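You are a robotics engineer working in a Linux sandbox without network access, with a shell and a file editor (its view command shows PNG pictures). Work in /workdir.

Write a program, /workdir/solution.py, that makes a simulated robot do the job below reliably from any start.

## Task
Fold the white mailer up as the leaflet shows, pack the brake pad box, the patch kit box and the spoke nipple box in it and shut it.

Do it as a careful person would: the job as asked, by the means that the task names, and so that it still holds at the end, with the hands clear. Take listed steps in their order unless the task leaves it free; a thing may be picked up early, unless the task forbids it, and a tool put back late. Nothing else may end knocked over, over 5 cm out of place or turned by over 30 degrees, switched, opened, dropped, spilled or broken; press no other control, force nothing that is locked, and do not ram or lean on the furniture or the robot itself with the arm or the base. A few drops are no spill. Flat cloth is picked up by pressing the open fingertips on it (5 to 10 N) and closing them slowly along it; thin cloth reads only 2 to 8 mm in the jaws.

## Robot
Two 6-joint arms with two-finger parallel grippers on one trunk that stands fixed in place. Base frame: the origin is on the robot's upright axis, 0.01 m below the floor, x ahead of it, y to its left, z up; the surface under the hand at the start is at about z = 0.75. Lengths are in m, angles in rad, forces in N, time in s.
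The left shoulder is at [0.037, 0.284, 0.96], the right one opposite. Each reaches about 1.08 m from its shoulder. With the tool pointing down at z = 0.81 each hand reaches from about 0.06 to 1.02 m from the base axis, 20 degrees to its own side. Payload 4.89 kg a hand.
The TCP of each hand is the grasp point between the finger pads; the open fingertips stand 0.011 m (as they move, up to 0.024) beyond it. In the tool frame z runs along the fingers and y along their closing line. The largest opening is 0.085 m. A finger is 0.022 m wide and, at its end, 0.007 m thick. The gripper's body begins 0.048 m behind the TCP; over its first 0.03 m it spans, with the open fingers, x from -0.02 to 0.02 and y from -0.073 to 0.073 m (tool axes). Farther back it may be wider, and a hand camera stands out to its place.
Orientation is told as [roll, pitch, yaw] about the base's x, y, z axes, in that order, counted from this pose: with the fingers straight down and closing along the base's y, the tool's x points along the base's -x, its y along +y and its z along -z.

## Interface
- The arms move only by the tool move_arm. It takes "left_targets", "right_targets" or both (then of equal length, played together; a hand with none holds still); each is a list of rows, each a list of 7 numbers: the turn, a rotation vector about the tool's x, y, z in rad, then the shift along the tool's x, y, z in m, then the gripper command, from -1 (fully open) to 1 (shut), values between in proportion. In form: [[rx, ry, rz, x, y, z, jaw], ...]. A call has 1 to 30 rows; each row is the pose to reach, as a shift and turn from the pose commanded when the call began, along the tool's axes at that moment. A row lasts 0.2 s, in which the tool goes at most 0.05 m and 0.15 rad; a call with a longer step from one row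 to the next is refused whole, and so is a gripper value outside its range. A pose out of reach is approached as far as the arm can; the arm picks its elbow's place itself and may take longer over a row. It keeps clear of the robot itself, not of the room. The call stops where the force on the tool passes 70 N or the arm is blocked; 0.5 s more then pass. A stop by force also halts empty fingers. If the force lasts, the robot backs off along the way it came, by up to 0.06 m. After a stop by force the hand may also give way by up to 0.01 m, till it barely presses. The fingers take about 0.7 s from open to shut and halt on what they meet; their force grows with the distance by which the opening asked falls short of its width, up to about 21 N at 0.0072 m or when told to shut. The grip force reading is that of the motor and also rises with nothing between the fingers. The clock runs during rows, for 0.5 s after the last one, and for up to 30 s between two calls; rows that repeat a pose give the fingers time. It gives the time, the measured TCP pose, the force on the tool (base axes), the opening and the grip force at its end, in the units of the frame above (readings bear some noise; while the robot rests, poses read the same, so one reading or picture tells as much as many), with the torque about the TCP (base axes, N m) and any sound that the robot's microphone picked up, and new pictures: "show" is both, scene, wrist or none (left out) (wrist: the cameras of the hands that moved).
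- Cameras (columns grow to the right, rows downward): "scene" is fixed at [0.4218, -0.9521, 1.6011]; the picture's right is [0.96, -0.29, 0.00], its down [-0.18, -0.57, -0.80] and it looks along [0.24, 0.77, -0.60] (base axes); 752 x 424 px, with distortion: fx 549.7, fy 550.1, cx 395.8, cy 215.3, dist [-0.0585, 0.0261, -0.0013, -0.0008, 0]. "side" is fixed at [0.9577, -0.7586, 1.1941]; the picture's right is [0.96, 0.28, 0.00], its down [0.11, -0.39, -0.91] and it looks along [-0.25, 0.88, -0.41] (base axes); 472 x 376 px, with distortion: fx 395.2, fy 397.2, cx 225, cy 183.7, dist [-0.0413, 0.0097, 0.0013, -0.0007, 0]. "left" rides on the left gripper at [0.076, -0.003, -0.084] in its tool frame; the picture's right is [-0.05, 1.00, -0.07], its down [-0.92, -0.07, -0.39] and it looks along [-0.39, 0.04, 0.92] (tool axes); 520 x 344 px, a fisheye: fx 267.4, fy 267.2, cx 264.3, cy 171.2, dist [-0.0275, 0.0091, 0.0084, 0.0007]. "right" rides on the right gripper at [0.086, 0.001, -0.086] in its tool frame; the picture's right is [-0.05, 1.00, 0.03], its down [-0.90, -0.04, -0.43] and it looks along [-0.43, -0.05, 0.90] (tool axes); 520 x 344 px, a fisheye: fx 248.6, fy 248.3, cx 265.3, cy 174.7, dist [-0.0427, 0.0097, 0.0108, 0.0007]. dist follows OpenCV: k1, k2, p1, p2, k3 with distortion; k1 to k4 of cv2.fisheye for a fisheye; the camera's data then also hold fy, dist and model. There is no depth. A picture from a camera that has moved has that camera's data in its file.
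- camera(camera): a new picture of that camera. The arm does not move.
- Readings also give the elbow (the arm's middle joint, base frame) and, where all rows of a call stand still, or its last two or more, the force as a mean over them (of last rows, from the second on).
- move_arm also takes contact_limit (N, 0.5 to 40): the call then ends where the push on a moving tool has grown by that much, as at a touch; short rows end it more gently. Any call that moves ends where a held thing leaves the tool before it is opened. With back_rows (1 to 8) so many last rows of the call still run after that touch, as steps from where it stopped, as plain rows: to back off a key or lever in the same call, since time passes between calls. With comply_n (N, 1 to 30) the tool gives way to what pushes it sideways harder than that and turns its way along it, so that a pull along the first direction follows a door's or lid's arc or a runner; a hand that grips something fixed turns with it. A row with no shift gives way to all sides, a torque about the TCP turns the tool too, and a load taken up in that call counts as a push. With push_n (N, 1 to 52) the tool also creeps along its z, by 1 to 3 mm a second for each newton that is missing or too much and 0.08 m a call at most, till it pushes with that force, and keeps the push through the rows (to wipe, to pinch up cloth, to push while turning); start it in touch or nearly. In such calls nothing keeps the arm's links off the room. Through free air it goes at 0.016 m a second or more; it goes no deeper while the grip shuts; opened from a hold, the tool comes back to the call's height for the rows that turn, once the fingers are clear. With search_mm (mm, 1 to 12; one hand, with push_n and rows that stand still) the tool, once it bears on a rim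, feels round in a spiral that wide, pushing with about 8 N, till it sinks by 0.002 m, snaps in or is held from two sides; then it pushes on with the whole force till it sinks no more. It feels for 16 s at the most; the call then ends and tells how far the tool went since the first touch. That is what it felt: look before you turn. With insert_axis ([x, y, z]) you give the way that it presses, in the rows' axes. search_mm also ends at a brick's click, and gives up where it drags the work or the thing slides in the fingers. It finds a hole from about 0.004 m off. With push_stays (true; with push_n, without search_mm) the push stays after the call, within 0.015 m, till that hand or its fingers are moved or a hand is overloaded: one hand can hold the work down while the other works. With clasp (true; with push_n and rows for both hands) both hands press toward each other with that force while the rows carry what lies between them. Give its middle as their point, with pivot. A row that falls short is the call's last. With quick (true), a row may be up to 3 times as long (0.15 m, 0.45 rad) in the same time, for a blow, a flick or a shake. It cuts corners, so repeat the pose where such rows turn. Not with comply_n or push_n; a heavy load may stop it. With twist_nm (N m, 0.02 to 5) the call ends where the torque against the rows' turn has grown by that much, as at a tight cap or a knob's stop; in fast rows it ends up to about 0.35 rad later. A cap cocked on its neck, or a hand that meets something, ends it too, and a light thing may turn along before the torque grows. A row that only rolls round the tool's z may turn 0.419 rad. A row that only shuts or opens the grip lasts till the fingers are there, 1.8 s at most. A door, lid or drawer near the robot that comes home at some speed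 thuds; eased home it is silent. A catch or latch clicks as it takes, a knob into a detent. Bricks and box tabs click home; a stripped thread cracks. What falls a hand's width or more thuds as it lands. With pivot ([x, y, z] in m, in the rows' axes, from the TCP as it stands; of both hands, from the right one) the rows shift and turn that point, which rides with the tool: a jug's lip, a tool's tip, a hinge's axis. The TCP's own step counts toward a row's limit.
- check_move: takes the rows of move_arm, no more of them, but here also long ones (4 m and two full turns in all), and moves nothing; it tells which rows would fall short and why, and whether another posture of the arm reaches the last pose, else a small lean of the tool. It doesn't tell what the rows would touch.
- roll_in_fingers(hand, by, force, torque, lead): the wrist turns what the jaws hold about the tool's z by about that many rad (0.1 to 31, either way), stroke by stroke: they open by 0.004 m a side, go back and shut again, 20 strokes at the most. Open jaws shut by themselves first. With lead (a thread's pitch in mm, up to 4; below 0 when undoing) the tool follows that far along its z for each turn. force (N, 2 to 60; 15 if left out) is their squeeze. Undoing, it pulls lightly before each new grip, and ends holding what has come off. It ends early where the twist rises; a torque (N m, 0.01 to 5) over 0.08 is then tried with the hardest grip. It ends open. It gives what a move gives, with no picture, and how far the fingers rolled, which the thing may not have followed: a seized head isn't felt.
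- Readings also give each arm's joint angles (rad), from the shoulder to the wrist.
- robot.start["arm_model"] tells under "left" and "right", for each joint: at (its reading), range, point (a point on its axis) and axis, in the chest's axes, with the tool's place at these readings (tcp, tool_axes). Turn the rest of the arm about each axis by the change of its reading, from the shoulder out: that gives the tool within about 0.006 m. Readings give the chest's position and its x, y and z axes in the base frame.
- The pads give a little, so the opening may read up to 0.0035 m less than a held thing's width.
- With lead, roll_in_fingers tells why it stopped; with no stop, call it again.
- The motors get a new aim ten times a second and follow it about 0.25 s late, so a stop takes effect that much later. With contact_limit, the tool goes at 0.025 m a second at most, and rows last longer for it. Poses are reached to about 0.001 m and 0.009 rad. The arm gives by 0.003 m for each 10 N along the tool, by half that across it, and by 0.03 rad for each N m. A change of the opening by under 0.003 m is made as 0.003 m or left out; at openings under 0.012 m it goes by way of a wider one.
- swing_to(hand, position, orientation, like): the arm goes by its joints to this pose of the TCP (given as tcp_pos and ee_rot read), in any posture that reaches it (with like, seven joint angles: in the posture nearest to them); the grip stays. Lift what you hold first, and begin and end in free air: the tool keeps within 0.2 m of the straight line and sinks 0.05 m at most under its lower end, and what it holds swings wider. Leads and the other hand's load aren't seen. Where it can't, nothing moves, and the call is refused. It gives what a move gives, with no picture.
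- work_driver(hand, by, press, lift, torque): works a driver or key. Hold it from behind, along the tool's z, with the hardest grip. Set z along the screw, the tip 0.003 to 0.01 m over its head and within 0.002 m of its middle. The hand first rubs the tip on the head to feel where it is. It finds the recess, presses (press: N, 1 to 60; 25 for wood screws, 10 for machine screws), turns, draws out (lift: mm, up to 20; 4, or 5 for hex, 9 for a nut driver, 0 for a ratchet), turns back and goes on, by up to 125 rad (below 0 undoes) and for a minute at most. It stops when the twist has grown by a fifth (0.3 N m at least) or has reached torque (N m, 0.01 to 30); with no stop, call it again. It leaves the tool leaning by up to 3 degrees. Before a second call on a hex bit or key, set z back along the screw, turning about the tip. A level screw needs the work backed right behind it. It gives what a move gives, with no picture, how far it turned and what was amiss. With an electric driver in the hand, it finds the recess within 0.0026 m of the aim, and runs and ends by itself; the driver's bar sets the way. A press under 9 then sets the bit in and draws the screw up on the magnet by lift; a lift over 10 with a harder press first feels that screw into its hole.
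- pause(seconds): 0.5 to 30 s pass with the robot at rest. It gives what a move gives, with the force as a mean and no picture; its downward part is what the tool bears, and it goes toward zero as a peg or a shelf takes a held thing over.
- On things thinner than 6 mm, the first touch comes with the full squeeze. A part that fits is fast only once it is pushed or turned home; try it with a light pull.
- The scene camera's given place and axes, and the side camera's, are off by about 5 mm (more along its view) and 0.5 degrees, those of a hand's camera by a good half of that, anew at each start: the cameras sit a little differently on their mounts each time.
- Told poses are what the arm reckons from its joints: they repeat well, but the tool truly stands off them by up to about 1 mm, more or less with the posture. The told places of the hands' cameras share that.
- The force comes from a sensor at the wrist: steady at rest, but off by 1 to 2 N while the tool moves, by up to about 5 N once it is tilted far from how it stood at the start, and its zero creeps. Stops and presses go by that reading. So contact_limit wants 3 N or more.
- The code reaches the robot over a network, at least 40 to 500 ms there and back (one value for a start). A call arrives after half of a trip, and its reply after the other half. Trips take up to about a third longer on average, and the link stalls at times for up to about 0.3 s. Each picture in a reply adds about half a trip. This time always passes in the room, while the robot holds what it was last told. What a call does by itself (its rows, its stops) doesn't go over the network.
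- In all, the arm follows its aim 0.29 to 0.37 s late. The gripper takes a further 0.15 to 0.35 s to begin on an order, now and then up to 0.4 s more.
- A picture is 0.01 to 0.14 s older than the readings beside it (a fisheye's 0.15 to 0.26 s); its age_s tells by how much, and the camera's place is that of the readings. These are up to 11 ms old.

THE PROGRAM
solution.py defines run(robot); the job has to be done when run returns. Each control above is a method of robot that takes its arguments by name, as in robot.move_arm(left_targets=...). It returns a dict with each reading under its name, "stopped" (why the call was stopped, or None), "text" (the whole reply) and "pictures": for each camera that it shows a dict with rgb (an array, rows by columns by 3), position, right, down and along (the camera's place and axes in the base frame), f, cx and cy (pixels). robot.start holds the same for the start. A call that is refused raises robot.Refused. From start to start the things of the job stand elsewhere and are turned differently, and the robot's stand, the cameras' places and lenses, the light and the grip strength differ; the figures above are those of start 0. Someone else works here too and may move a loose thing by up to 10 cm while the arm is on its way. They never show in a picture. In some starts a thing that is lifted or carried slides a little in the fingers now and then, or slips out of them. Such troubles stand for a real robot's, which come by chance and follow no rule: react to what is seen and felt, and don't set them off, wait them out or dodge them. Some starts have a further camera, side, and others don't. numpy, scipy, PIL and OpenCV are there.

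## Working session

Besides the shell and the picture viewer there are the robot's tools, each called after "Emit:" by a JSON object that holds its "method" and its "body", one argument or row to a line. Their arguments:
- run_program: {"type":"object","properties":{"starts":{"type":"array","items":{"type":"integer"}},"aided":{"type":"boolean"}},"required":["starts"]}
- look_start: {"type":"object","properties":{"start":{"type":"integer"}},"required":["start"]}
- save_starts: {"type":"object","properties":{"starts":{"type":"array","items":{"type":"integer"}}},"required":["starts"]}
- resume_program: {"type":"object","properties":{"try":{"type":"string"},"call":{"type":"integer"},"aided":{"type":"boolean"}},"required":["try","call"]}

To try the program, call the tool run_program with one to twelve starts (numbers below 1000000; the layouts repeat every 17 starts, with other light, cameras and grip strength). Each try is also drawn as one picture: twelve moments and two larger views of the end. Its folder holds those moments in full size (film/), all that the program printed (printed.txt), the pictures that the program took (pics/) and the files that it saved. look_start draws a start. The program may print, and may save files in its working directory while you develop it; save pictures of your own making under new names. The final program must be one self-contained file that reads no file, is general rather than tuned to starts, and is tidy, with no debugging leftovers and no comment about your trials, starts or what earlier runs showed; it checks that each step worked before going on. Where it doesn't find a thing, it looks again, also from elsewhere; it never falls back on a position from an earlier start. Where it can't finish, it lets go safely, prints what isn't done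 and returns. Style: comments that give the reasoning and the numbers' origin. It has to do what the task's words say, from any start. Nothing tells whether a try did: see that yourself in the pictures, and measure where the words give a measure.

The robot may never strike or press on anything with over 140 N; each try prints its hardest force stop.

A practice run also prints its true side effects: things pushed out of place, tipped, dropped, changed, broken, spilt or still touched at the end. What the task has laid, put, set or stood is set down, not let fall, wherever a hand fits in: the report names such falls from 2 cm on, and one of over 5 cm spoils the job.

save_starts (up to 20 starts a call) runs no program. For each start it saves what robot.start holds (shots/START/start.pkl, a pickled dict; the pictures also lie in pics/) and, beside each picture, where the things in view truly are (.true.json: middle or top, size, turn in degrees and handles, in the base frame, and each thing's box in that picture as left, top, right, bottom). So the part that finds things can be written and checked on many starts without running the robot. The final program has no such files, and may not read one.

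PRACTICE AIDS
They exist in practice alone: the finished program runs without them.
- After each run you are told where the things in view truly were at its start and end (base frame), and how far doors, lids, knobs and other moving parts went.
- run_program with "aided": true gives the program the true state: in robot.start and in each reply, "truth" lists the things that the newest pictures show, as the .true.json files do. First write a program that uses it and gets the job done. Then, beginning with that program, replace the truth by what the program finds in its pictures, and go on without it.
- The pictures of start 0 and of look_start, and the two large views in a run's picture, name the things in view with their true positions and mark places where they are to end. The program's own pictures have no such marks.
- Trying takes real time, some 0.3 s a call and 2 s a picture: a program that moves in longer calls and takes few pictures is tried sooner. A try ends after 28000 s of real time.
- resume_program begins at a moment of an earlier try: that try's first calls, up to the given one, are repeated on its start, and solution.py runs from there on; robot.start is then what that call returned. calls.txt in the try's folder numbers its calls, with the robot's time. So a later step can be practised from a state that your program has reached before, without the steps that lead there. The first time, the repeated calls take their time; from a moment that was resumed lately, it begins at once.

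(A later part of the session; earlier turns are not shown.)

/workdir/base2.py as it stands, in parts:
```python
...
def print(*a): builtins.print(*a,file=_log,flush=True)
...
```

```bash
cd /workdir && cat base2.py && cat steps.py && cat e.py && cat mk.sh last.sh lastpics.py show.py camlib.py kin.py
```

```text
import numpy as np, pickle, builtins
from scipy.spatial.transform import Rotation as Rot
np.set_printoptions(precision=1,suppress=True,linewidth=200)
_log=open('log.txt','w')
def print(*a): builtins.print(*a,file=_log,flush=True)
R0=np.diag([-1.,1,-1]); L,R_=1,-1; NAME={1:'left',-1:'right'}
def rz(d): return Rot.from_euler('z',d,degrees=True).as_matrix()
def rx(d): return Rot.from_euler('x',d,degrees=True).as_matrix()
def ry(d): return Rot.from_euler('y',d,degrees=True).as_matrix()
def sd(a): return np.sin(np.radians(a))
def cd(a): return np.cos(np.radians(a))
V=lambda *a: np.array(a,float)
UP=V(0,0,1)
def tool(s,out=0,fwd=0,spin=0,turn=0):
    return rz(s*turn)@ry(-fwd)@rx(-s*out)@rz(-s*spin)@R0
def tiplen(gap):
    return 24.0-56.9+np.sqrt(57.15**2-(gap/2-5.0)**2)
def span(a,b,step): return np.linspace(a,b,int(np.ceil(abs(b-a)/step))+1)
SH={'front wall':'F','back wall':'B','lid':'Lid','tuck flap':'T','left lid wing':'lW','right lid wing':'rW','left front ear':'lfE','right front ear':'rfE','left back ear':'lbE','right back ear':'rbE','left outer wall':'lO','right outer wall':'rO','left wall top':'lT','right wall top':'rT','left inner wall':'lI','right inner wall':'rI'}
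PIV={'back wall':(56.3,0),'front wall':(-56.3,0),'left back ear':(89.6,90),'left front ear':(-89.7,90),'left inner wall':(0,165.15),'left lid wing':(174.85,82.1),'left outer wall':(0,93.4),'left wall top':(0,158.25),'lid':(121.4,0),'tuck flap':(230.9,0)}
PIV.update({k.replace('left','right'):(v[0],-v[1]) for k,v in PIV.items() if 'left' in k})
class Bot:
    def __init__(b,robot):
        b.r=robot; b.st=robot.start; b.cmd={}; b.truth={}; b.pics=[]; b.n=0; b.o=None
        for s in NAME: b.cmd[s]=[*b.meas(s),b.gap(s)]
        b.upd(robot.start)
    def upd(b,r):
        b.fresh={t['name']:t for t in r.get('truth') or []}; b.truth.update(b.fresh)
    def gap(b,s): return b.st[NAME[s]+'_finger_gap']*1000
    def meas(b,s):
        h=NAME[s]; return np.array(b.st[h+'_tcp_pos'])*1000,Rot.from_euler('xyz',b.st[h+'_ee_rot']).as_matrix()@R0
    def tip(b,s):
        p,R=b.meas(s); return b.M.T@(p-b.o+R[:,2]*tiplen(b.gap(s)))
    def cur(b,s):
        p,R,g=b.cmd[s]; return b.M.T@(p-b.o+R[:,2]*tiplen(g)),b.M.T@R,g
    def rel(b,s,d,g=None):
        p,R,g0=b.cur(s); return p+d,R,g0 if g is None else g
    def force(b,s): return b.M.T@np.array(b.st[NAME[s]+'_contact_force'])
    def sync(b,s): b.cmd[s][:2]=b.meas(s)
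    def world(b,p,R,g):
        R=b.M@R; return [b.o+b.M@p-R[:,2]*tiplen(g),R,g]
    def move(b,paths,v=40,w=7.5,hold=0,tag='',**kw):
        paths={s:[b.cur(s)]+list(p) for s,p in paths.items()}
        n=max(map(len,paths.values())); rows={s:[] for s in paths}
        for p in paths.values(): p+=[p[-1]]*(n-len(p))
        for i in range(1,n):
            rv={s:Rot.from_matrix(p[i-1][1].T@p[i][1]).as_rotvec() for s,p in paths.items()}
            k=int(np.ceil(max(max(np.linalg.norm(p[i][0]-p[i-1][0])/v,np.degrees(np.linalg.norm(rv[s]))/w,1) for s,p in paths.items())))
            for s,p in paths.items():
                for t in np.arange(1,k+1)/k:
                    rows[s].append(b.world(p[i-1][0]*(1-t)+p[i][0]*t,p[i-1][1]@Rot.from_rotvec(rv[s]*t).as_matrix(),p[i-1][2]*(1-t)+p[i][2]*t))
        for s in rows: rows[s]+=[rows[s][-1]]*hold
        for a in range(0,len(rows[s]),30):
            args={}
            for s in rows:
                p0,Rc,_=b.cmd[s]
                args[NAME[s]+'_targets']=[[float(x) for x in(*Rot.from_matrix(Rc.T@R).as_rotvec(),*(Rc.T@(p-p0)/1000),np.clip(1-g/42.5,-1,1))] for p,R,g in rows[s][a:a+30]]
            b.st=b.r.move_arm(**args,**kw); b.upd(b.st); b.n+=1
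            for s in rows:
                b.cmd[s]=list(rows[s][a:a+30][-1])
                e=np.linalg.norm(b.meas(s)[0]-b.cmd[s][0])
                if b.st['stopped'] or 'push_n' in kw or e>12:
                    if e>20 and not b.st['stopped'] and not kw: print('SHORT',s,e)
                    b.sync(s)
            if b.st['stopped']: break
        if tag or (b.st['stopped'] and 'contact_limit' not in kw): b.log(tag,list(rows))
        return b.st['stopped']
    def go(b,paths,**kw):
        for i in range(2):
            if not b.move(paths,hold=1,**kw): break
        for s in paths: b.sync(s)
    def log(b,tag,hs=()):
        ex=[l for l in b.st['text'].split('\n') if l and not l.startswith(('left_','right_','chest','time','head','left joints','right joints'))]
        print(f"[{b.n}|{b.st['time']:.0f}] {tag}",*[f"{NAME[s][0]}:{b.tip(s)} F{b.force(s)} g{b.gap(s):.1f}" for s in hs],b.angles(),*ex)
    def ang(b,k): return b.truth['white mailer '+k]['now']
    def angles(b):
        d={v:round(b.fresh['white mailer '+k]['now']) for k,v in SH.items() if 'white mailer '+k in b.fresh}
        m=b.fresh.get('white mailer')
        if m: d['M']=f"{np.round(b.M.T@(np.array(m['centre'])*1000-b.o)).astype(int)}{m['yaw']+90:.0f}/{m['tilt']}"
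        old=b.__dict__.setdefault('old',{})
        o=' '.join(f'{k}={v}' for k,v in d.items() if old.get(k,0)!=v); old.update(d)
        return o
    def cam(b,c,tag=''):
        c=NAME.get(c,c)
        r=b.r.camera(camera=c); b.n+=1; b.upd(r); q=r['pictures'][c]; q['truth']=b.fresh; q['tag']=tag; q['name']=c; q['st']={k:v for k,v in b.st.items() if k.startswith(('left_','right_'))}; b.pics.append(q); print('  cam',b.n,c,tag,b.angles()); return q
    def wait(b,t,tag='wait'):
        b.st=b.r.pause(seconds=t); b.n+=1; b.upd(b.st); b.log(tag)
    def done(b):
        print('END',b.n,b.old); pickle.dump(b.pics,open('pics.pkl','wb'))
    def trueframe(b,z=None):
        T=b.fresh; m=T.get('white mailer') or b.truth['white mailer']; A=[(0,0)];B=[m['centre']]
        z=z or (b.o[2] if b.o is not None else 1000*(m['centre'][2]-.0015+sum(m['foot_top_z'])-.003)/3)
        for k,v in PIV.items():
            t=T.get('white mailer '+k)
            if t and t['pivot'][2]*1000<z+3: A.append(v);B.append(t['pivot'])
        A=np.array(A);B=np.array(B)*1000
        a=(A[:,0]+1j*A[:,1]);c=B[:,0]+1j*B[:,1]
        r=((c-c.mean())*np.conj(a-a.mean())).sum()+4000*np.exp(1j*np.radians(m['yaw']+90)); r/=abs(r)
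        o=c.mean()-r*a.mean(); b.o=V(o.real,o.imag,z); b.M=rz(np.degrees(np.angle(r)))
        print('frame',b.o,round(np.degrees(np.angle(r)),2))
    def press(b,s,n):
        b.move({s:[b.cur(s)]},hold=4,push_n=n,push_stays=True,insert_axis=[float(x) for x in b.cmd[s][1].T@-UP],tag='press')
def edge_lift(b,s,hinge,out,r,R,g,off,u,n,upto,bite=0,back=None):
    """hinge: point on the crease; out: unit vector to the free edge; off: pad's contact point from the tip; u: push direction"""
    p=hinge+r*out-off-7*u
    b.go({s:[(p+60*UP,R,g),(p+6*UP,R,g)]}); f0=b.force(s)
    hit=b.move({s:[(p-1.5*UP,R,g)]},v=2,contact_limit=3,tag='table')
    if hit:
        for i in range(4):
            f=(b.force(s)-f0)[2]
            if f>1.5: break
            b.move({s:[b.rel(s,-UP*(3-f)*.35)]},hold=2,tag='down')
    b.move({s:[b.rel(s,u*7)]},v=3,hold=2,tag='slide')
    for i in range(6):
        F=b.force(s)-f0; f=-F@u-.4*max(0,F[2])
        if f>n-1: break
        b.move({s:[b.rel(s,u*min(3,(n-f)/2.5))]},hold=2,tag='pre')
    p=b.cur(s)[0]
    arc=lambda a:(p-r*out+(r-bite*min(1,a/30))*(out*cd(a)+UP*sd(a))+n*.4*((1-cd(a))*out-sd(a)*UP),R,g)
    for A in((1,2,4,8,12),span(15,30,5),span(35,60,5),span(65,upto,5)):
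        b.move({s:[arc(a) for a in A]},v=9,tag='lift')
    if back: b.move({s:[arc(a) for a in span(upto,back,5)]},tag='back')
    a=back or upto
    b.go({s:[b.rel(s,15*(out*cd(a)+UP*sd(a))),b.rel(s,15*out*cd(a)+UP*45)]},v=15,tag='off')
def hold_floor(b,s,x,y):
    R=tool(s,out=30,spin=90)
    b.go({s:[(V(x,y,70),R,0),(V(x,y,9),R,0)]}); b.press(s,30)
def let_go(b,s,g=None):
    if g: b.move({s:[b.rel(s,V(0,0,0),g)]},hold=2)
    p,R,g=b.cur(s)
    b.go({s:[b.rel(s,12*UP),b.rel(s,12*UP-R[:,2]*45)]},v=20)
def park(b,s,g=85):
    b.go({s:[(V(-40,s*200,190),tool(s,out=25,spin=60),g)]})
def walls(b,s):
    hold_floor(b,-s,-20,s*25)
    R=rz(s*10)@ry(2.5)@tool(s,spin=90)
    off=42.5*R[:,1]*np.sign(R[0,1])
    edge_lift(b,s,V(56.3,s*103,0),V(1,0,0),163.5,R,85,off,V(-cd(19),-s*sd(19),0),5.5,95,bite=-.5,back=45)
    let_go(b,-s); hold_floor(b,-s,10,s*30)
    b.go({s:[(V(-130,s*70,190),R0,0)]})
    edge_lift(b,s,V(-56.3,s*30,0),V(-1,0,0),64.7,R0,0,V(11,0,0),V(1,0,0),11,90,bite=.5)
    let_go(b,-s); park(b,s)
    R=tool(-s,out=15,spin=90)
    b.go({-s:[(V(0,-s*190,60),R,85),(V(0,-s*190,7),R,85)]}); b.press(-s,25)
    b.trueframe()
    R=tool(s,spin=90)
    def path(a,d,y,r,h,half):
        c=V(d*56.3,y,1.5)+(r-h)*V(d*cd(a),0,sd(a))+1.5*V(d*sd(a),0,-cd(a))
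        if a<90: c+=h*V(d*cd(a),0,sd(a)-1)
        return c+V(d*half,0,0)
    back=lambda a:(path(a,1,s*110,163,15,-42.5),R,85)
    p=back(28)[0]
    b.go({s:[(p+110*UP,R,85),(p,R,85)]},tag='under')
    b.move({s:[back(a) for a in span(30,90,5)]},tag='up')
    rod=lambda a,l=90,g=0:(V(56.3+65.1*cd(a)+70*cd(l),s*110,1.5+65.1*sd(a)+70*sd(l)),tool(s,spin=90,fwd=l-90),g)
    b.move({s:[b.rel(s,-12*UP),(rod(90)[0]-V(8,0,0),R,22)]},v=6,hold=1)
    b.move({s:[rod(90)]},v=3,hold=3,tag='pinch')
    for A in(span(95,135,5),(140,),(145,),(150,),(155,)):
        b.move({s:[rod(a) for a in A]},tag='over')
    b.wait(12)
    b.move({s:[rod(a) for a in span(150,90,7)]},tag='back')
    b.move({s:[rod(90,100)]},hold=2,tag='lid')
    b.move({s:[rod(90,85)]},tag='lid')
    b.move({s:[rod(90,85,g) for g in span(0,60,8)]},hold=2,tag='open')
    b.go({s:[b.rel(s,50*UP,60),b.rel(s,V(-100,s*30,50),0)]},tag='rest')
    front=lambda a:(path(a,-1,s*45,64.7,13,11),R0,0)
    p=front(25)[0]
    b.go({s:[(p+V(-3,0,90),R0,0),(p+V(-3,0,0),R0,0)]},tag='under')
    for A in(span(30,90,7.5),span(97,135,7.5),(140,145,150)):
        b.move({s:[front(a) for a in A]},tag='over')
    b.wait(15)
    b.go({s:[front(a) for a in span(140,60,10)]+[(V(-110,s*45,120),R0,0)]},tag='rest')
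    park(b,s); b.trueframe()
    let_go(b,-s)
def hold_front(b,s):
    R=tool(s,out=35,spin=90); p=V(-58,s*22,38)
    b.go({s:[(p-R[:,2]*90,R,40),(p,R,40)]})
    b.move({s:[(p,R,0)]},hold=4); b.move({s:[(p+V(1.7,0,-2),R,0)]},hold=1,tag='pinch')
def ears(b,s):
    lean={1:90-b.ang('back wall'),-1:b.ang('front wall')-90}
    def tipat(d,t,z,rho=38): return V(d*56.3,s*90,0)+ry(lean[d])@(z*UP+rho*V(-d*sd(t),s*cd(t),0)+12.5*V(d*cd(t),s*sd(t),0))
    def back(t):
        k=np.clip((t-25)/125,0,1)
        return tipat(1,t,18),tool(s,out=40-20*k,spin=90,turn=90*k),0
    p,R,g=back(0); p=p+V(25,0,0)
    b.go({s:[(p-R[:,2]*130,R,0),(p,R,0)]},tag='behind')
    for A in(span(-10,60,10),span(70,120,10),span(130,160,10)):
        b.move({s:[back(t) for t in A]},tag='ear')
    b.wait(2)
    b.move({s:[back(t) for t in span(150,60,10)]},tag='rest')
    p,R,g=b.cur(s)
    front=lambda t:(tipat(-1,t,35),R0,0)
    q=front(-20)[0]
    b.go({s:[(p-R[:,2]*90,R,0),(q+60*UP,R0,0),(q,R0,0)]},tag='behind')
    for A in(span(-10,120,10),span(130,160,10)):
        b.move({s:[front(t) for t in A]},tag='ear')
    b.wait(2)
    b.move({s:[front(t) for t in span(150,60,10)]},tag='rest')
    b.go({s:[b.rel(s,70*UP)]})
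    park(b,s); b.trueframe()
def side_up(b,s):
    edge_lift(b,s,V(0,s*93.4,0),V(0,s,0),134.1,tool(s,spin=90),0,V(0,-s*11,0),V(0,-s,0),5,88,bite=1.5,back=55)
    b.trueframe()
def roll(b,s):
    g=52;h=15
    def pose(y,z,g=g): return V(-3,s*(y+7+g/2),z),R0,g
    up=lambda a:pose(93.4+134*cd(a)+1.5+4*cd(a),1.5+134*sd(a)-h)
    over=lambda t:pose(93.4-6.9*sd(t/2)-47*sd(t)+1.5*cd(t),66.4+6.9*cd(t/2)+47*cd(t)+1.5*sd(t))
    p=up(30)[0]
    b.go({s:[(p+110*UP,R0,g),(p,R0,g)]},tag='under')
    for A in(span(30,60,5),span(65,90,5)): b.move({s:[up(a) for a in A]},tag='up')
    for A in(span(0,45,7.5),span(52,90,7.5)): b.move({s:[over(a) for a in A]},tag='over')
    b.move({s:[(V(-3,s*(95.5+(g-10)*.1-g/2),z),R0,g) for z,g in((60,52),(35,50),(25,46),(18,38),(15,30))]},v=4,tag='in')
    b.move({s:[(V(-3,s*(95-g/2),15+(30-g)*.15),R0,g) for g in span(28,10,1.5)]},hold=2,tag='in')
    b.move({s:[(V(-3,s*90,18),R0,0)]},hold=3,tag='pinch')
    b.move({s:[b.rel(s,V(0,0,0),30)]},hold=3,tag='open')
    b.go({s:[b.rel(s,60*UP)]}); seat(b,s)
def seat(b,s):
    b.go({s:[(V(-3,s*87,80),R0,0)]*4})
    b.move({s:[(V(-3,s*87,62),R0,0)]},v=3,hold=3,tag='seat'); print(b.st['text'][-300:],[k for k in b.st if not k.startswith(('left','right'))])
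    b.move({s:[(V(-3,s*87,59),R0,0)]},v=3,hold=3,tag='seat')
    b.go({s:[b.rel(s,50*UP)]},tag='off'); park(b,s); b.trueframe()
def erect(b,s):
    R=tool(s,spin=90); at=lambda x,z:(V(x-42.5,s*110,z),R,85)
    b.go({s:[at(125,200),at(125,140)]})
    b.move({s:[at(48,140)]},v=10,hold=5,tag='erect')
    b.move({s:[at(95,140)]},v=5,tag='erect')
    b.go({s:[at(95,200)]})
def lidframe(b,lam=None):
    lam=lam or b.ang('back wall')+b.ang('lid')
    return V(57,0,66.6),ry(90-lam)
def out(w,d): return w[0]-w[1][:,2]*d,w[1],w[2]
def flatten(b,s,C,e1,e2,R,gend=0,t=3):
    b.move({s:[(C-e1*d+e2*(g/2-3),R,g) for d,g in((15,40),(28,36),(36,26),(38,16))]},v=5,hold=1,tag='in')
    b.move({s:[(C-e1*38+e2*max(2,gend/2-1.5),R,gend)]},hold=3,tag='pinch')
    b.wait(t)
    b.move({s:[(C-e1*38+e2*17,R,42)]},v=4,hold=1,tag='open')
    b.go({s:[out(b.cur(s),80)]},v=10,tag='off')
def flap(b,s,t=3):
    lam=b.ang('back wall')+b.ang('lid'); R=tool(s,out=30,spin=90)
    def grip(l,a,g=0):
        H,A=lidframe(b,l); return H+A@(V(0,s*25,109.5)+ry(-a)@V(0,0,15)),A@ry(-a)@R,g
    b.go({s:[out(grip(lam,0,40),75),grip(lam,0,40)]}); b.move({s:[grip(lam,0)]},hold=3,tag='pinch')
    b.move({s:[grip(lam+(52-lam)*a/122,a) for a in span(0,122,7)]},hold=5,tag='bend')
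    b.move({s:[grip(52+38*k,122-55*k) for k in span(0,1,.12)]+[grip(90,67,30)]*4},tag='open')
    b.go({s:[out(grip(90,67,30),65)]})
def wing(b,s):
    H,A=lidframe(b); C=H+A@V(0,s*82.1,48); e1=V(0,s,0); e2=-A[:,0]; R=A@tool(s,out=62,spin=90); lead=5; first=85
    ax=np.cross(e1,e2); way=lambda a:e1*cd(a)+e2*sd(a)
    grip=lambda a,g=0:(C+(10+lead)*way(a),Rot.from_rotvec(ax*np.radians(a)).as_matrix()@R,g)
    b.go({s:[out(grip(0,40),75),grip(0,40)]}); b.move({s:[grip(0)]},hold=3,tag='pinch')
    b.move({s:[grip(a) for a in span(0,first,7)]},hold=2,tag='bend')
    b.move({s:[grip(a) for a in span(first,48,7)]+[grip(48,30)]*4},tag='open')
    g=42
    over=lambda a:(C+42*way(a)-1.5*way(a+90)-e2*(g/2+7)+e1*lead,R,g)
    b.go({s:[out(grip(48,30),65),out(over(20),30),over(25)]},tag='regrip')
    b.move({s:[over(a) for a in span(30,95,7)]},tag='over')
    flatten(b,s,C,e1,e2,R,t=.5)
def shut(b,s):
    lam=b.ang('back wall')+b.ang('lid'); y=-s*52; rho=35
    def at(l,phi):
        H,A=lidframe(b,l); F=A@ry(-phi); R=tool(s,out=30,spin=90,fwd=np.clip((l+phi-195)*.65,0,45)); n=F[:,0]
        return H+A@V(0,y,109.5)+F[:,2]*rho+n*(1.5+11*abs(n@R[:,0])+7*abs(n@R[:,1])),R,0
    p,R,g=at(lam,b.ang('tuck flap')); q=at(lam,95)
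    b.go({s:[(p+V(0,s*120,60),R,0),(V(q[0][0],y,p[2]+25),R,0)]},tag='above')
    b.move({s:[q]},v=5,tag='down')
    b.move({s:[at(lam+(104-lam)*k,95+15*k) for k in span(0,1,.15)]},tag='steer')
    Rb=tool(-s,out=45,fwd=-8); c=V(70.5,y-s*6,45)
    b.go({-s:[(c+V(25,-s*110,60),Rb,0),(c+V(15,0,0),Rb,0),(c,Rb,0)]},tag='stop')
    for A in(span(108,130,4),span(133,145,3),span(147,153,2),span(155,161,2)):
        b.move({s:[at(l,min(115,110+(l-108)*.15,115-(l-150)*.6)) for l in A]},tag='steer')
    b.cam('side')
    b.move({s:[b.rel(s,V(-14,0,0))]},v=3,hold=3,tag='relax')
    R=tool(s,out=30,spin=90)
    b.go({s:[b.rel(s,V(0,0,70)),(V(-35,0,145),R,0)]},tag='top')
    for z in(90,76,73,71,69,67,65):
        b.move({s:[(V(-35,0,z),R,0)]},v=6,hold=2,tag='shut')
        if b.st.get('heard'): break
    b.go({s:[b.rel(s,50*UP)]},v=5,tag='off'); b.go({-s:[b.rel(-s,V(20,0,0)),b.rel(-s,V(25,-s*110,60))]}); park(b,s); park(b,-s)
def run(robot):
    b=Bot(robot); b.trueframe(749.8); s=1
    def look(): b.move({s:[b.cur(s)]},show='both',tag='look')
    try:
        b.go({s:[out(b.cur(s),65),(V(60,220,200),tool(s,out=50,spin=90),40)]})
        wing(b,s); park(b,s)
        let_go(b,-1,35); park(b,-1); b.trueframe()
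        hold_front(b,1); s=-1; look(); b.trueframe()
        b.go({s:[(V(60,-220,200),tool(s,out=50,spin=90),40)]})
        wing(b,s); park(b,s)
        let_go(b,1,35); park(b,1); look(); b.trueframe()
        shut(b,1); look(); b.wait(30); b.wait(30); b.cam('side')
    finally: b.done()
cat base2.py steps.py e.py > solution.py; python3 -m py_compile solution.py
d=$(ls -d runs/* | sort -V | tail -${1:-1} | head -1); echo $d; cut -c1-230 $d/log.txt | sed 's/: the force on the tool changed.*//; s/stops so far.*N//; s/  */ /g; s/\[ /[/g'
import sys,glob,re
from PIL import Image
d=sorted(glob.glob('runs/*'))[-1] if len(sys.argv)<3 else sys.argv[2]
fs=sorted(glob.glob(d+'/pics/*.png'))[-int(sys.argv[1]):]; print(fs)
o=Image.new('RGB',(1560,380*((len(fs)+2)//3)))
for i,f in enumerate(fs):
    im=Image.open(f)
    if 'side' in f: im=im.crop((70,100,310,275)).resize((520,380),Image.LANCZOS)
    if 'scene' in f: im=im.crop((230,120,490,310)).resize((520,380),Image.LANCZOS)
    o.paste(im,(520*(i%3),380*(i//3)))
o.save('v/a.png')
import sys
from PIL import Image
# usage: show.py out scale cols files...
out=sys.argv[1]; s=float(sys.argv[2]); cols=int(sys.argv[3]); fs=sys.argv[4:]
ims=[Image.open(f).convert('RGB') for f in fs]
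ims=[i.resize((int(i.width*s),int(i.height*s)),Image.LANCZOS) for i in ims]
w=max(i.width for i in ims);h=max(i.height for i in ims)
rows=(len(ims)+cols-1)//cols
o=Image.new('RGB',(w*cols,h*rows))
for k,i in enumerate(ims): o.paste(i,((k%cols)*w,(k//cols)*h))
o.save(out)
import numpy as np, cv2
def project(c,P):
    P=np.asarray(P,float); d=P-np.array(c['position'])
    x=d@np.array(c['right']); y=d@np.array(c['down']); z=d@np.array(c['along'])
    k=c.get('dist')
    if c.get('model')=='fisheye':
        r=np.hypot(x,y)+1e-12; t=np.arctan2(r,z); t2=t*t
        td=t*(1+t2*(k[0]+t2*(k[1]+t2*(k[2]+t2*k[3]))))
        u=x/r*td; v=y/r*td
    else:
        z=np.maximum(z,1e-3); a=x/z;b=y/z;r2=a*a+b*b
        if k is None: k=[0]*5
        g=1+r2*(k[0]+r2*(k[1]+r2*k[4]))
        u=a*g+2*k[2]*a*b+k[3]*(r2+2*a*a); v=b*g+k[2]*(r2+2*b*b)+2*k[3]*a*b
    return np.stack([c['f']*u+c['cx'],c.get('fy',c['f'])*v+c['cy']],-1)
def rectify(c,o,ex,ey,xs,ys):
    X,Y=np.meshgrid(xs,ys)
    P=np.array(o)+X[...,None]*np.array(ex)+Y[...,None]*np.array(ey)
    uv=project(c,P).astype(np.float32)
    return cv2.remap(np.ascontiguousarray(c['rgb']),uv[...,0],uv[...,1],cv2.INTER_CUBIC)
import numpy as np
def ik(h,p,R):
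    """UR posture of the start. returns q(6), points (shoulder, elbow, P4out, P4, W), reach"""
    s=1 if h=='right' else -1
    B=np.array([.06,-.42*s,.96]); z=R[:,2]; W=p-.242*z
    d=W-B; r=np.hypot(d[0],d[1]); a=np.arctan2(d[1],d[0])-s*np.arcsin(min(1,.127/r))
    e=np.array([np.cos(a),np.sin(a),0]); n=s*np.array([-e[1],e[0],0]); k=np.array([0,0,1.])
    a5=-(z@k)*e+(z@e)*k; a5/=np.linalg.norm(a5)
    q5=np.arccos(np.clip(z@n,-1,1))
    P4=W-.1*a5; u=(P4-B)@e; v=(P4-B)@k; D=np.hypot(u,v)
    q3=np.arccos(np.clip((D*D-.425**2-.392**2)/(2*.425*.392),-1,1))
    q2=np.arctan2(u,v)-np.arctan2(.392*np.sin(q3),.425+.392*np.cos(q3))
    q4=q2+q3+np.arctan2(a5@k,a5@e)
    x0=-a5; q6=s*np.arctan2(np.cross(x0,R[:,0])@z,x0@R[:,0])
    El=B+.425*(np.sin(q2)*e+np.cos(q2)*k)
    return np.array([s*a,q2,q3,q4,q5,q6]),dict(S=B+.138*n,E2=El+.138*n,E=El,P3=P4-.127*n,P4=P4,W=W),D
if __name__=='__main__':
    from scipy.spatial.transform import Rotation as Rot
    R0=np.diag([-1.,1,-1])
    print(ik('left',np.array([0.4997, 0.0412, 1.0702]),Rot.from_euler('xyz',[0.009, -1.166, -1.583]).as_matrix()@R0)[0],[0.051, 0.072, 2.126, 2.309, 0.408, -1.452])
    print(ik('right',np.array([0.4997, -0.1497, 0.9498]),Rot.from_euler('xyz',[0.0, -0.003, -1.566]).as_matrix()@R0)[0],[0.29, 0.131, 1.944, 2.075, 1.574, 1.855])
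    print(ik('right',np.array([0.8118,0.0304,0.8295]),Rot.from_euler('xyz',[0,10,15],degrees=True).as_matrix()@R0)[2])
```

```bash
cd /workdir && ls . runs runs/023_start0 runs/023_start0/* | head -120
```

```text
runs/023_start0/calls.txt
runs/023_start0/film.png
runs/023_start0/log.txt
runs/023_start0/pics.pkl
runs/023_start0/printed.txt
runs/023_start0/solution.py

.:
__pycache__
base.py
base2.py
camlib.py
e.py
kin.py
last.sh
lastpics.py
mk.sh
old
pics
runs
shots
show.py
solution.py
start0
steps.py
v

runs:
002_start0
003_start9
004_start0
005_start0
006_start0
007_start0
008_start0
010_start0
011_start0
012_start0
013_start0
013_start4
014_start0
015_start0
016_start0
017_start0
018_start0
019_start0
020_start0
021_start0
022_start0
023_start0

runs/023_start0:
calls.txt
film
film.png
log.txt
pics
pics.pkl
printed.txt
solution.py

runs/023_start0/film:
00_367s.png
01_388s.png
02_409s.png
03_429s.png
04_453s.png
05_465s.png
06_465s.png
07_491s.png
08_510s.png
09_540s.png
10_571s.png
11_571s.png

runs/023_start0/pics:
239_right.json
239_right.png
239_scene.json
239_scene.png
257_right.json
257_right.png
257_scene.json
257_scene.png
266_side.json
266_side.png
281_right.json
281_right.png
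281_scene.json
281_scene.png
286_side.json
286_side.png
```

```bash
cd /workdir && sh last.sh | tail -50; cat runs/023_start0/printed.txt | tail -30; python3 - <<'E'
import json,glob
f=sorted(glob.glob('shots/0/pics/*scene*.true.json'))[0]
d=json.load(open(f))
for t in d['things']:
    print(json.dumps(t)[:600])
E
```

```text
[3|392] pinch l:[62.2 96.2 113.6] F[0.8 3.2 -0.3] g3.1 F=90 B=90 Lid=-7 T=64 lO=90 rO=90 lT=92 rT=90 lI=87 rI=90 M=[0 1 1]13/0
[4|395] bend l:[48. 83.8 116.4] F[-0.5 5.6 -0.3] g3.1 lW=85 M=[0 0 1]13/0
[5|399] open l:[51.2 91.7 115.5] F[-0.4 4. -2.5] g30.0 B=91 Lid=-8 lW=42
[6|402] regrip l:[73.9 125. 113.3] F[1.6 4.3 -0.3] g42.9 rW=1 M=[1 -1 1]13/0
[7|405] over l:[48.5 86.2 115.8] F[1.6 5.4 -0.4] g43.3 Lid=-7 lW=92 M=[1 -1 2]12/0
[8|408] in l:[57.1 45.7 114.2] F[0.8 5.8 0.4] g16.0 Lid=-8 lW=161 M=[0 -2 1]12/0
[9|409] pinch l:[60.3 45.2 114.3] F[0.8 4.8 -0.5] g8.6 lW=172 M=[1 -1 2]12/0
[10|410] wait 
[11|412] open l:[45.7 45.2 116.1] F[1.5 4.2 -0.3] g42.1 Lid=-9 lW=136 M=[1 -1 1]12/0
[12|415] off l:[49.9 115.6 153.5] F[1.5 3. -0.8] g42.1 B=90 lW=95 M=[0 0 1]13/0
frame [619.2 12.1 749.8] 12.7
[19|428] pinch l:[-56.6 21.8 38.1] F[0.3 1.9 5.1] g2.7 M=[0 1 1]13/0
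[20|429] look r:[-40.3 -200.1 189.5] F[-1.1 0.8 -0.3] g85.0 
frame [619. 12.8 749.8] 12.95
[23|435] pinch r:[64.9 -97.3 113.7] F[-2.9 0.4 -0.4] g3.1 rW=0 M=[0 0 1]13/0
[24|438] bend r:[49.5 -83.5 117. ] F[-3.4 1.5 1.8] g3.1 B=89 Lid=-8 rW=84
[25|442] open r:[53.7 -92.2 115.9] F[-2.6 0.6 -0.6] g30.0 B=90 Lid=-9 rW=42 M=[1 0 1]13/0
[26|445] regrip r:[76.4 -126.2 111.6] F[-1.8 0.5 -0.5] g42.1 M=[0 0 1]13/0
[27|448] over r:[50.4 -85.3 116.9] F[-1.4 -1.4 -1.4] g42.1 Lid=-8 rW=93 M=[0 1 1]13/0
[28|451] in r:[59.2 -44.4 115.2] F[-1.8 -1. -0.5] g13.7 Lid=-10 rW=165
[29|453] pinch r:[62.2 -44.3 115. ] F[-2.1 -0.1 -0.5] g8.6 rW=172 M=[0 0 1]13/0
[30|454] wait 
[31|455] open r:[48.2 -44.5 117.6] F[-2.1 0.3 -0.2] g42.5 rW=139
[32|458] off r:[53.7 -114.8 154.1] F[-1.8 0.7 -0.4] g40.6 Lid=-11 rW=96
[37|465] look r:[-39.6 -200.5 190.2] F[-0.9 0.7 -0.3] g85.0 
frame [618.7 12.9 749.8] 12.81
[38|468] above l:[45.3 -52.4 227.4] F[0.7 2.5 -1. ] g0.0 
[39|471] down l:[44.5 -51.5 186.4] F[0.4 2.1 1. ] g0.0 Lid=-9 T=91 M=[0 0 2]13/1
[40|473] steer l:[-4.5 -51.8 162.2] F[0.1 3.4 0.4] g0.0 Lid=18 T=98 M=[6 -1 1]14/0
[41|477] stop r:[70.3 -57.4 44.7] F[0.3 0.9 -1.1] g0.0 B=91 Lid=13 T=104 M=[1 -3 1]14/0
[42|479] steer l:[-38. -51.3 125.1] F[-1.2 3.3 0.1] g0.0 Lid=33 T=109
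[43|480] steer l:[-49.2 -52.3 96.9] F[-0.3 3.6 -2.4] g0.0 Lid=4 T=64
[44|482] steer l:[-52.6 -52. 82.4] F[-0.3 4.6 -2.3] g0.0 
[45|483] steer l:[-57.1 -52.3 71.7] F[-0.2 4.2 5.3] g0.0 M=[1 -3 2]14/1
 cam 46 side 
[47|486] relax l:[-71.6 -52.6 70. ] F[-0.6 3.4 2.3] g0.0 M=[-1 -3 14]14/14
[48|488] top l:[-35.4 0.2 145.2] F[0.1 1.9 -0.8] g0.0 B=90 Lid=3 T=66 M=[11 8 1]4/0
[49|491] shut l:[-34.7 -0.7 90.6] F[0.6 2. -0.7] g0.0 Lid=2 T=64 M=[24 14 1]-7/0
[50|493] shut l:[-35.1 -0.7 76.7] F[0.4 2.3 -0.6] g0.0 
[51|494] shut l:[-34.9 -0.7 73.6] F[0.3 2.2 -0.8] g0.0 
[52|495] shut l:[-35.1 -0.6 71.5] F[0.4 2.1 -0.6] g0.0 
[53|497] shut l:[-34.4 -0. 70.9] F[-0.4 3. 3.8] g0.0 M=[24 15 1]-7/0
[54|498] shut l:[-34.2 -0.1 70.8] F[-1. 2.5 7.8] g0.0 
[55|499] shut l:[-33.8 -0.2 70.7] F[-1.1 2.4 10.4] g0.0 F=91
[56|502] off l:[-34.9 -0.1 114.7] F[0.2 2.2 -1.8] g0.0 F=90 M=[23 15 1]-7/0
[60|510] look r:[-39.4 -200.3 189.3] F[-0.6 0.4 -0.8] g84.6 
[61|540] wait 
[62|571] wait 
 cam 63 side 
END 63 {'F': 90, 'B': 90, 'Lid': 2, 'T': 64, 'lW': 95, 'lO': 90, 'rO': 90, 'lT': 92, 'rT': 90, 'lI': 87, 'rI': 90, 'M': '[23 15 1]-7/0', 'rW': 96}
{"name": "white mailer", "centre": [0.609, 0.014, 0.751], "size": [0.186, 0.113, 0.003], "yaw": -75.0, "tilt": 0, "foot_top_z": [0.75, 0.753], "box": [310, 227, 390, 289]}
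{"name": "brake pad box", "centre": [0.556, 0.347, 0.758], "size": [0.086, 0.043, 0.016], "yaw": 41.0, "tilt": 0, "foot_top_z": [0.75, 0.766], "box": [286, 178, 318, 194]}
{"name": "white mailer inside", "top": [0.613, 0.015, 0.753], "size": [0.142, 0.086], "yaw": -75.0}
{"name": "patch kit box", "centre": [0.716, -0.285, 0.757], "size": [0.065, 0.039, 0.015], "yaw": -100.0, "tilt": 0, "foot_top_z": [0.75, 0.765], "box": [422, 324, 448, 356]}
{"name": "spoke nipple box", "centre": [0.855, -0.164, 0.758], "size": [0.056, 0.041, 0.017], "yaw": -88.0, "tilt": 0, "foot_top_z": [0.75, 0.766], "box": [461, 270, 490, 296]}
{"name": "white mailer left wall top", "centre": [0.568, 0.171, 0.751], "moves": "turns", "axis": [0.97, 0.25, 0.0], "pivot": [0.569, 0.167, 0.751], "now": 0.0, "shut_open": [90.0, 0.0], "box": [299, 213, 338, 227]}
{"name": "white mailer left inner wall", "centre": [0.559, 0.205, 0.751], "handles": [[0.553, 0.229, 0.751]], "moves": "turns", "axis": [0.97, 0.25, 0.0], "pivot": [0.567, 0.174, 0.751], "now": 0.0, "shut_open": [90.0, 0.0], "box": [291, 201, 337, 227]}
{"name": "white mailer left outer wall", "centre": [0.577, 0.136, 0.751], "moves": "turns", "axis": [0.97, 0.25, 0.0], "pivot": [0.586, 0.105, 0.751], "now": -0.0, "shut_open": [90.0, 0.0], "box": [298, 214, 351, 242]}
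{"name": "white mailer left back ear", "centre": [0.665, 0.148, 0.751], "handles": [[0.656, 0.166, 0.751]], "moves": "turns", "axis": [0.97, 0.25, 0.0], "pivot": [0.673, 0.124, 0.751], "now": 0.0, "shut_open": [90.0, 0.0], "box": [344, 211, 373, 227]}
{"name": "white mailer left front ear", "centre": [0.495, 0.103, 0.751], "handles": [[0.494, 0.123, 0.751]], "moves": "turns", "axis": [0.97, 0.25, 0.0], "pivot": [0.5, 0.079, 0.751], "now": -0.0, "shut_open": [90.0, 0.0], "box": [282, 232, 309, 252]}
{"name": "white mailer left lid wing", "centre": [0.753, 0.162, 0.751], "handles": [[0.758, 0.188, 0.751]], "moves": "turns", "axis": [0.97, 0.25, 0.0], "pivot": [0.758, 0.138, 0.751], "now": 0.0, "shut_open": [90.0, 0.0], "box": [375, 201, 402, 220]}
{"name": "white mailer back wall", "centre": [0.695, 0.037, 0.751], "moves": "turns", "axis": [0.25, -0.97, 0.0], "pivot": [0.664, 0.029, 0.751], "now": -0.0, "shut_open": [90.0, 0.0], "box": [352, 220, 413, 270]}
{"name": "white mailer front wall", "centre": [0.523, -0.008, 0.751], "moves": "turns", "axis": [-0.25, 0.97, 0.0], "pivot": [0.555, 0.0, 0.751], "now": -0.0, "shut_open": [90.0, 0.0], "box": [285, 243, 345, 299]}
{"name": "white mailer right inner wall", "centre": [0.659, -0.176, 0.751], "handles": [[0.665, -0.2, 0.751]], "moves": "turns", "axis": [-0.97, -0.25, 0.0], "pivot": [0.651, -0.145, 0.751], "now": 0.0, "shut_open": [90.0, 0.0], "box": [363, 290, 420, 328]}
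{"name": "white mailer lid", "centre": [0.78, 0.059, 0.751], "moves": "turns", "axis": [0.25, -0.97, 0.0], "pivot": [0.727, 0.045, 0.751], "now": -0.0, "shut_open": [90.0, 0.0], "box": [376, 212, 449, 258]}
{"name": "white mailer right wall top", "centre": [0.65, -0.142, 0.751], "moves": "turns", "axis": [-0.97, -0.25, 0.0], "pivot": [0.649, -0.139, 0.751], "now": 0.0, "shut_open": [90.0, 0.0], "box": [361, 288, 404, 309]}
```

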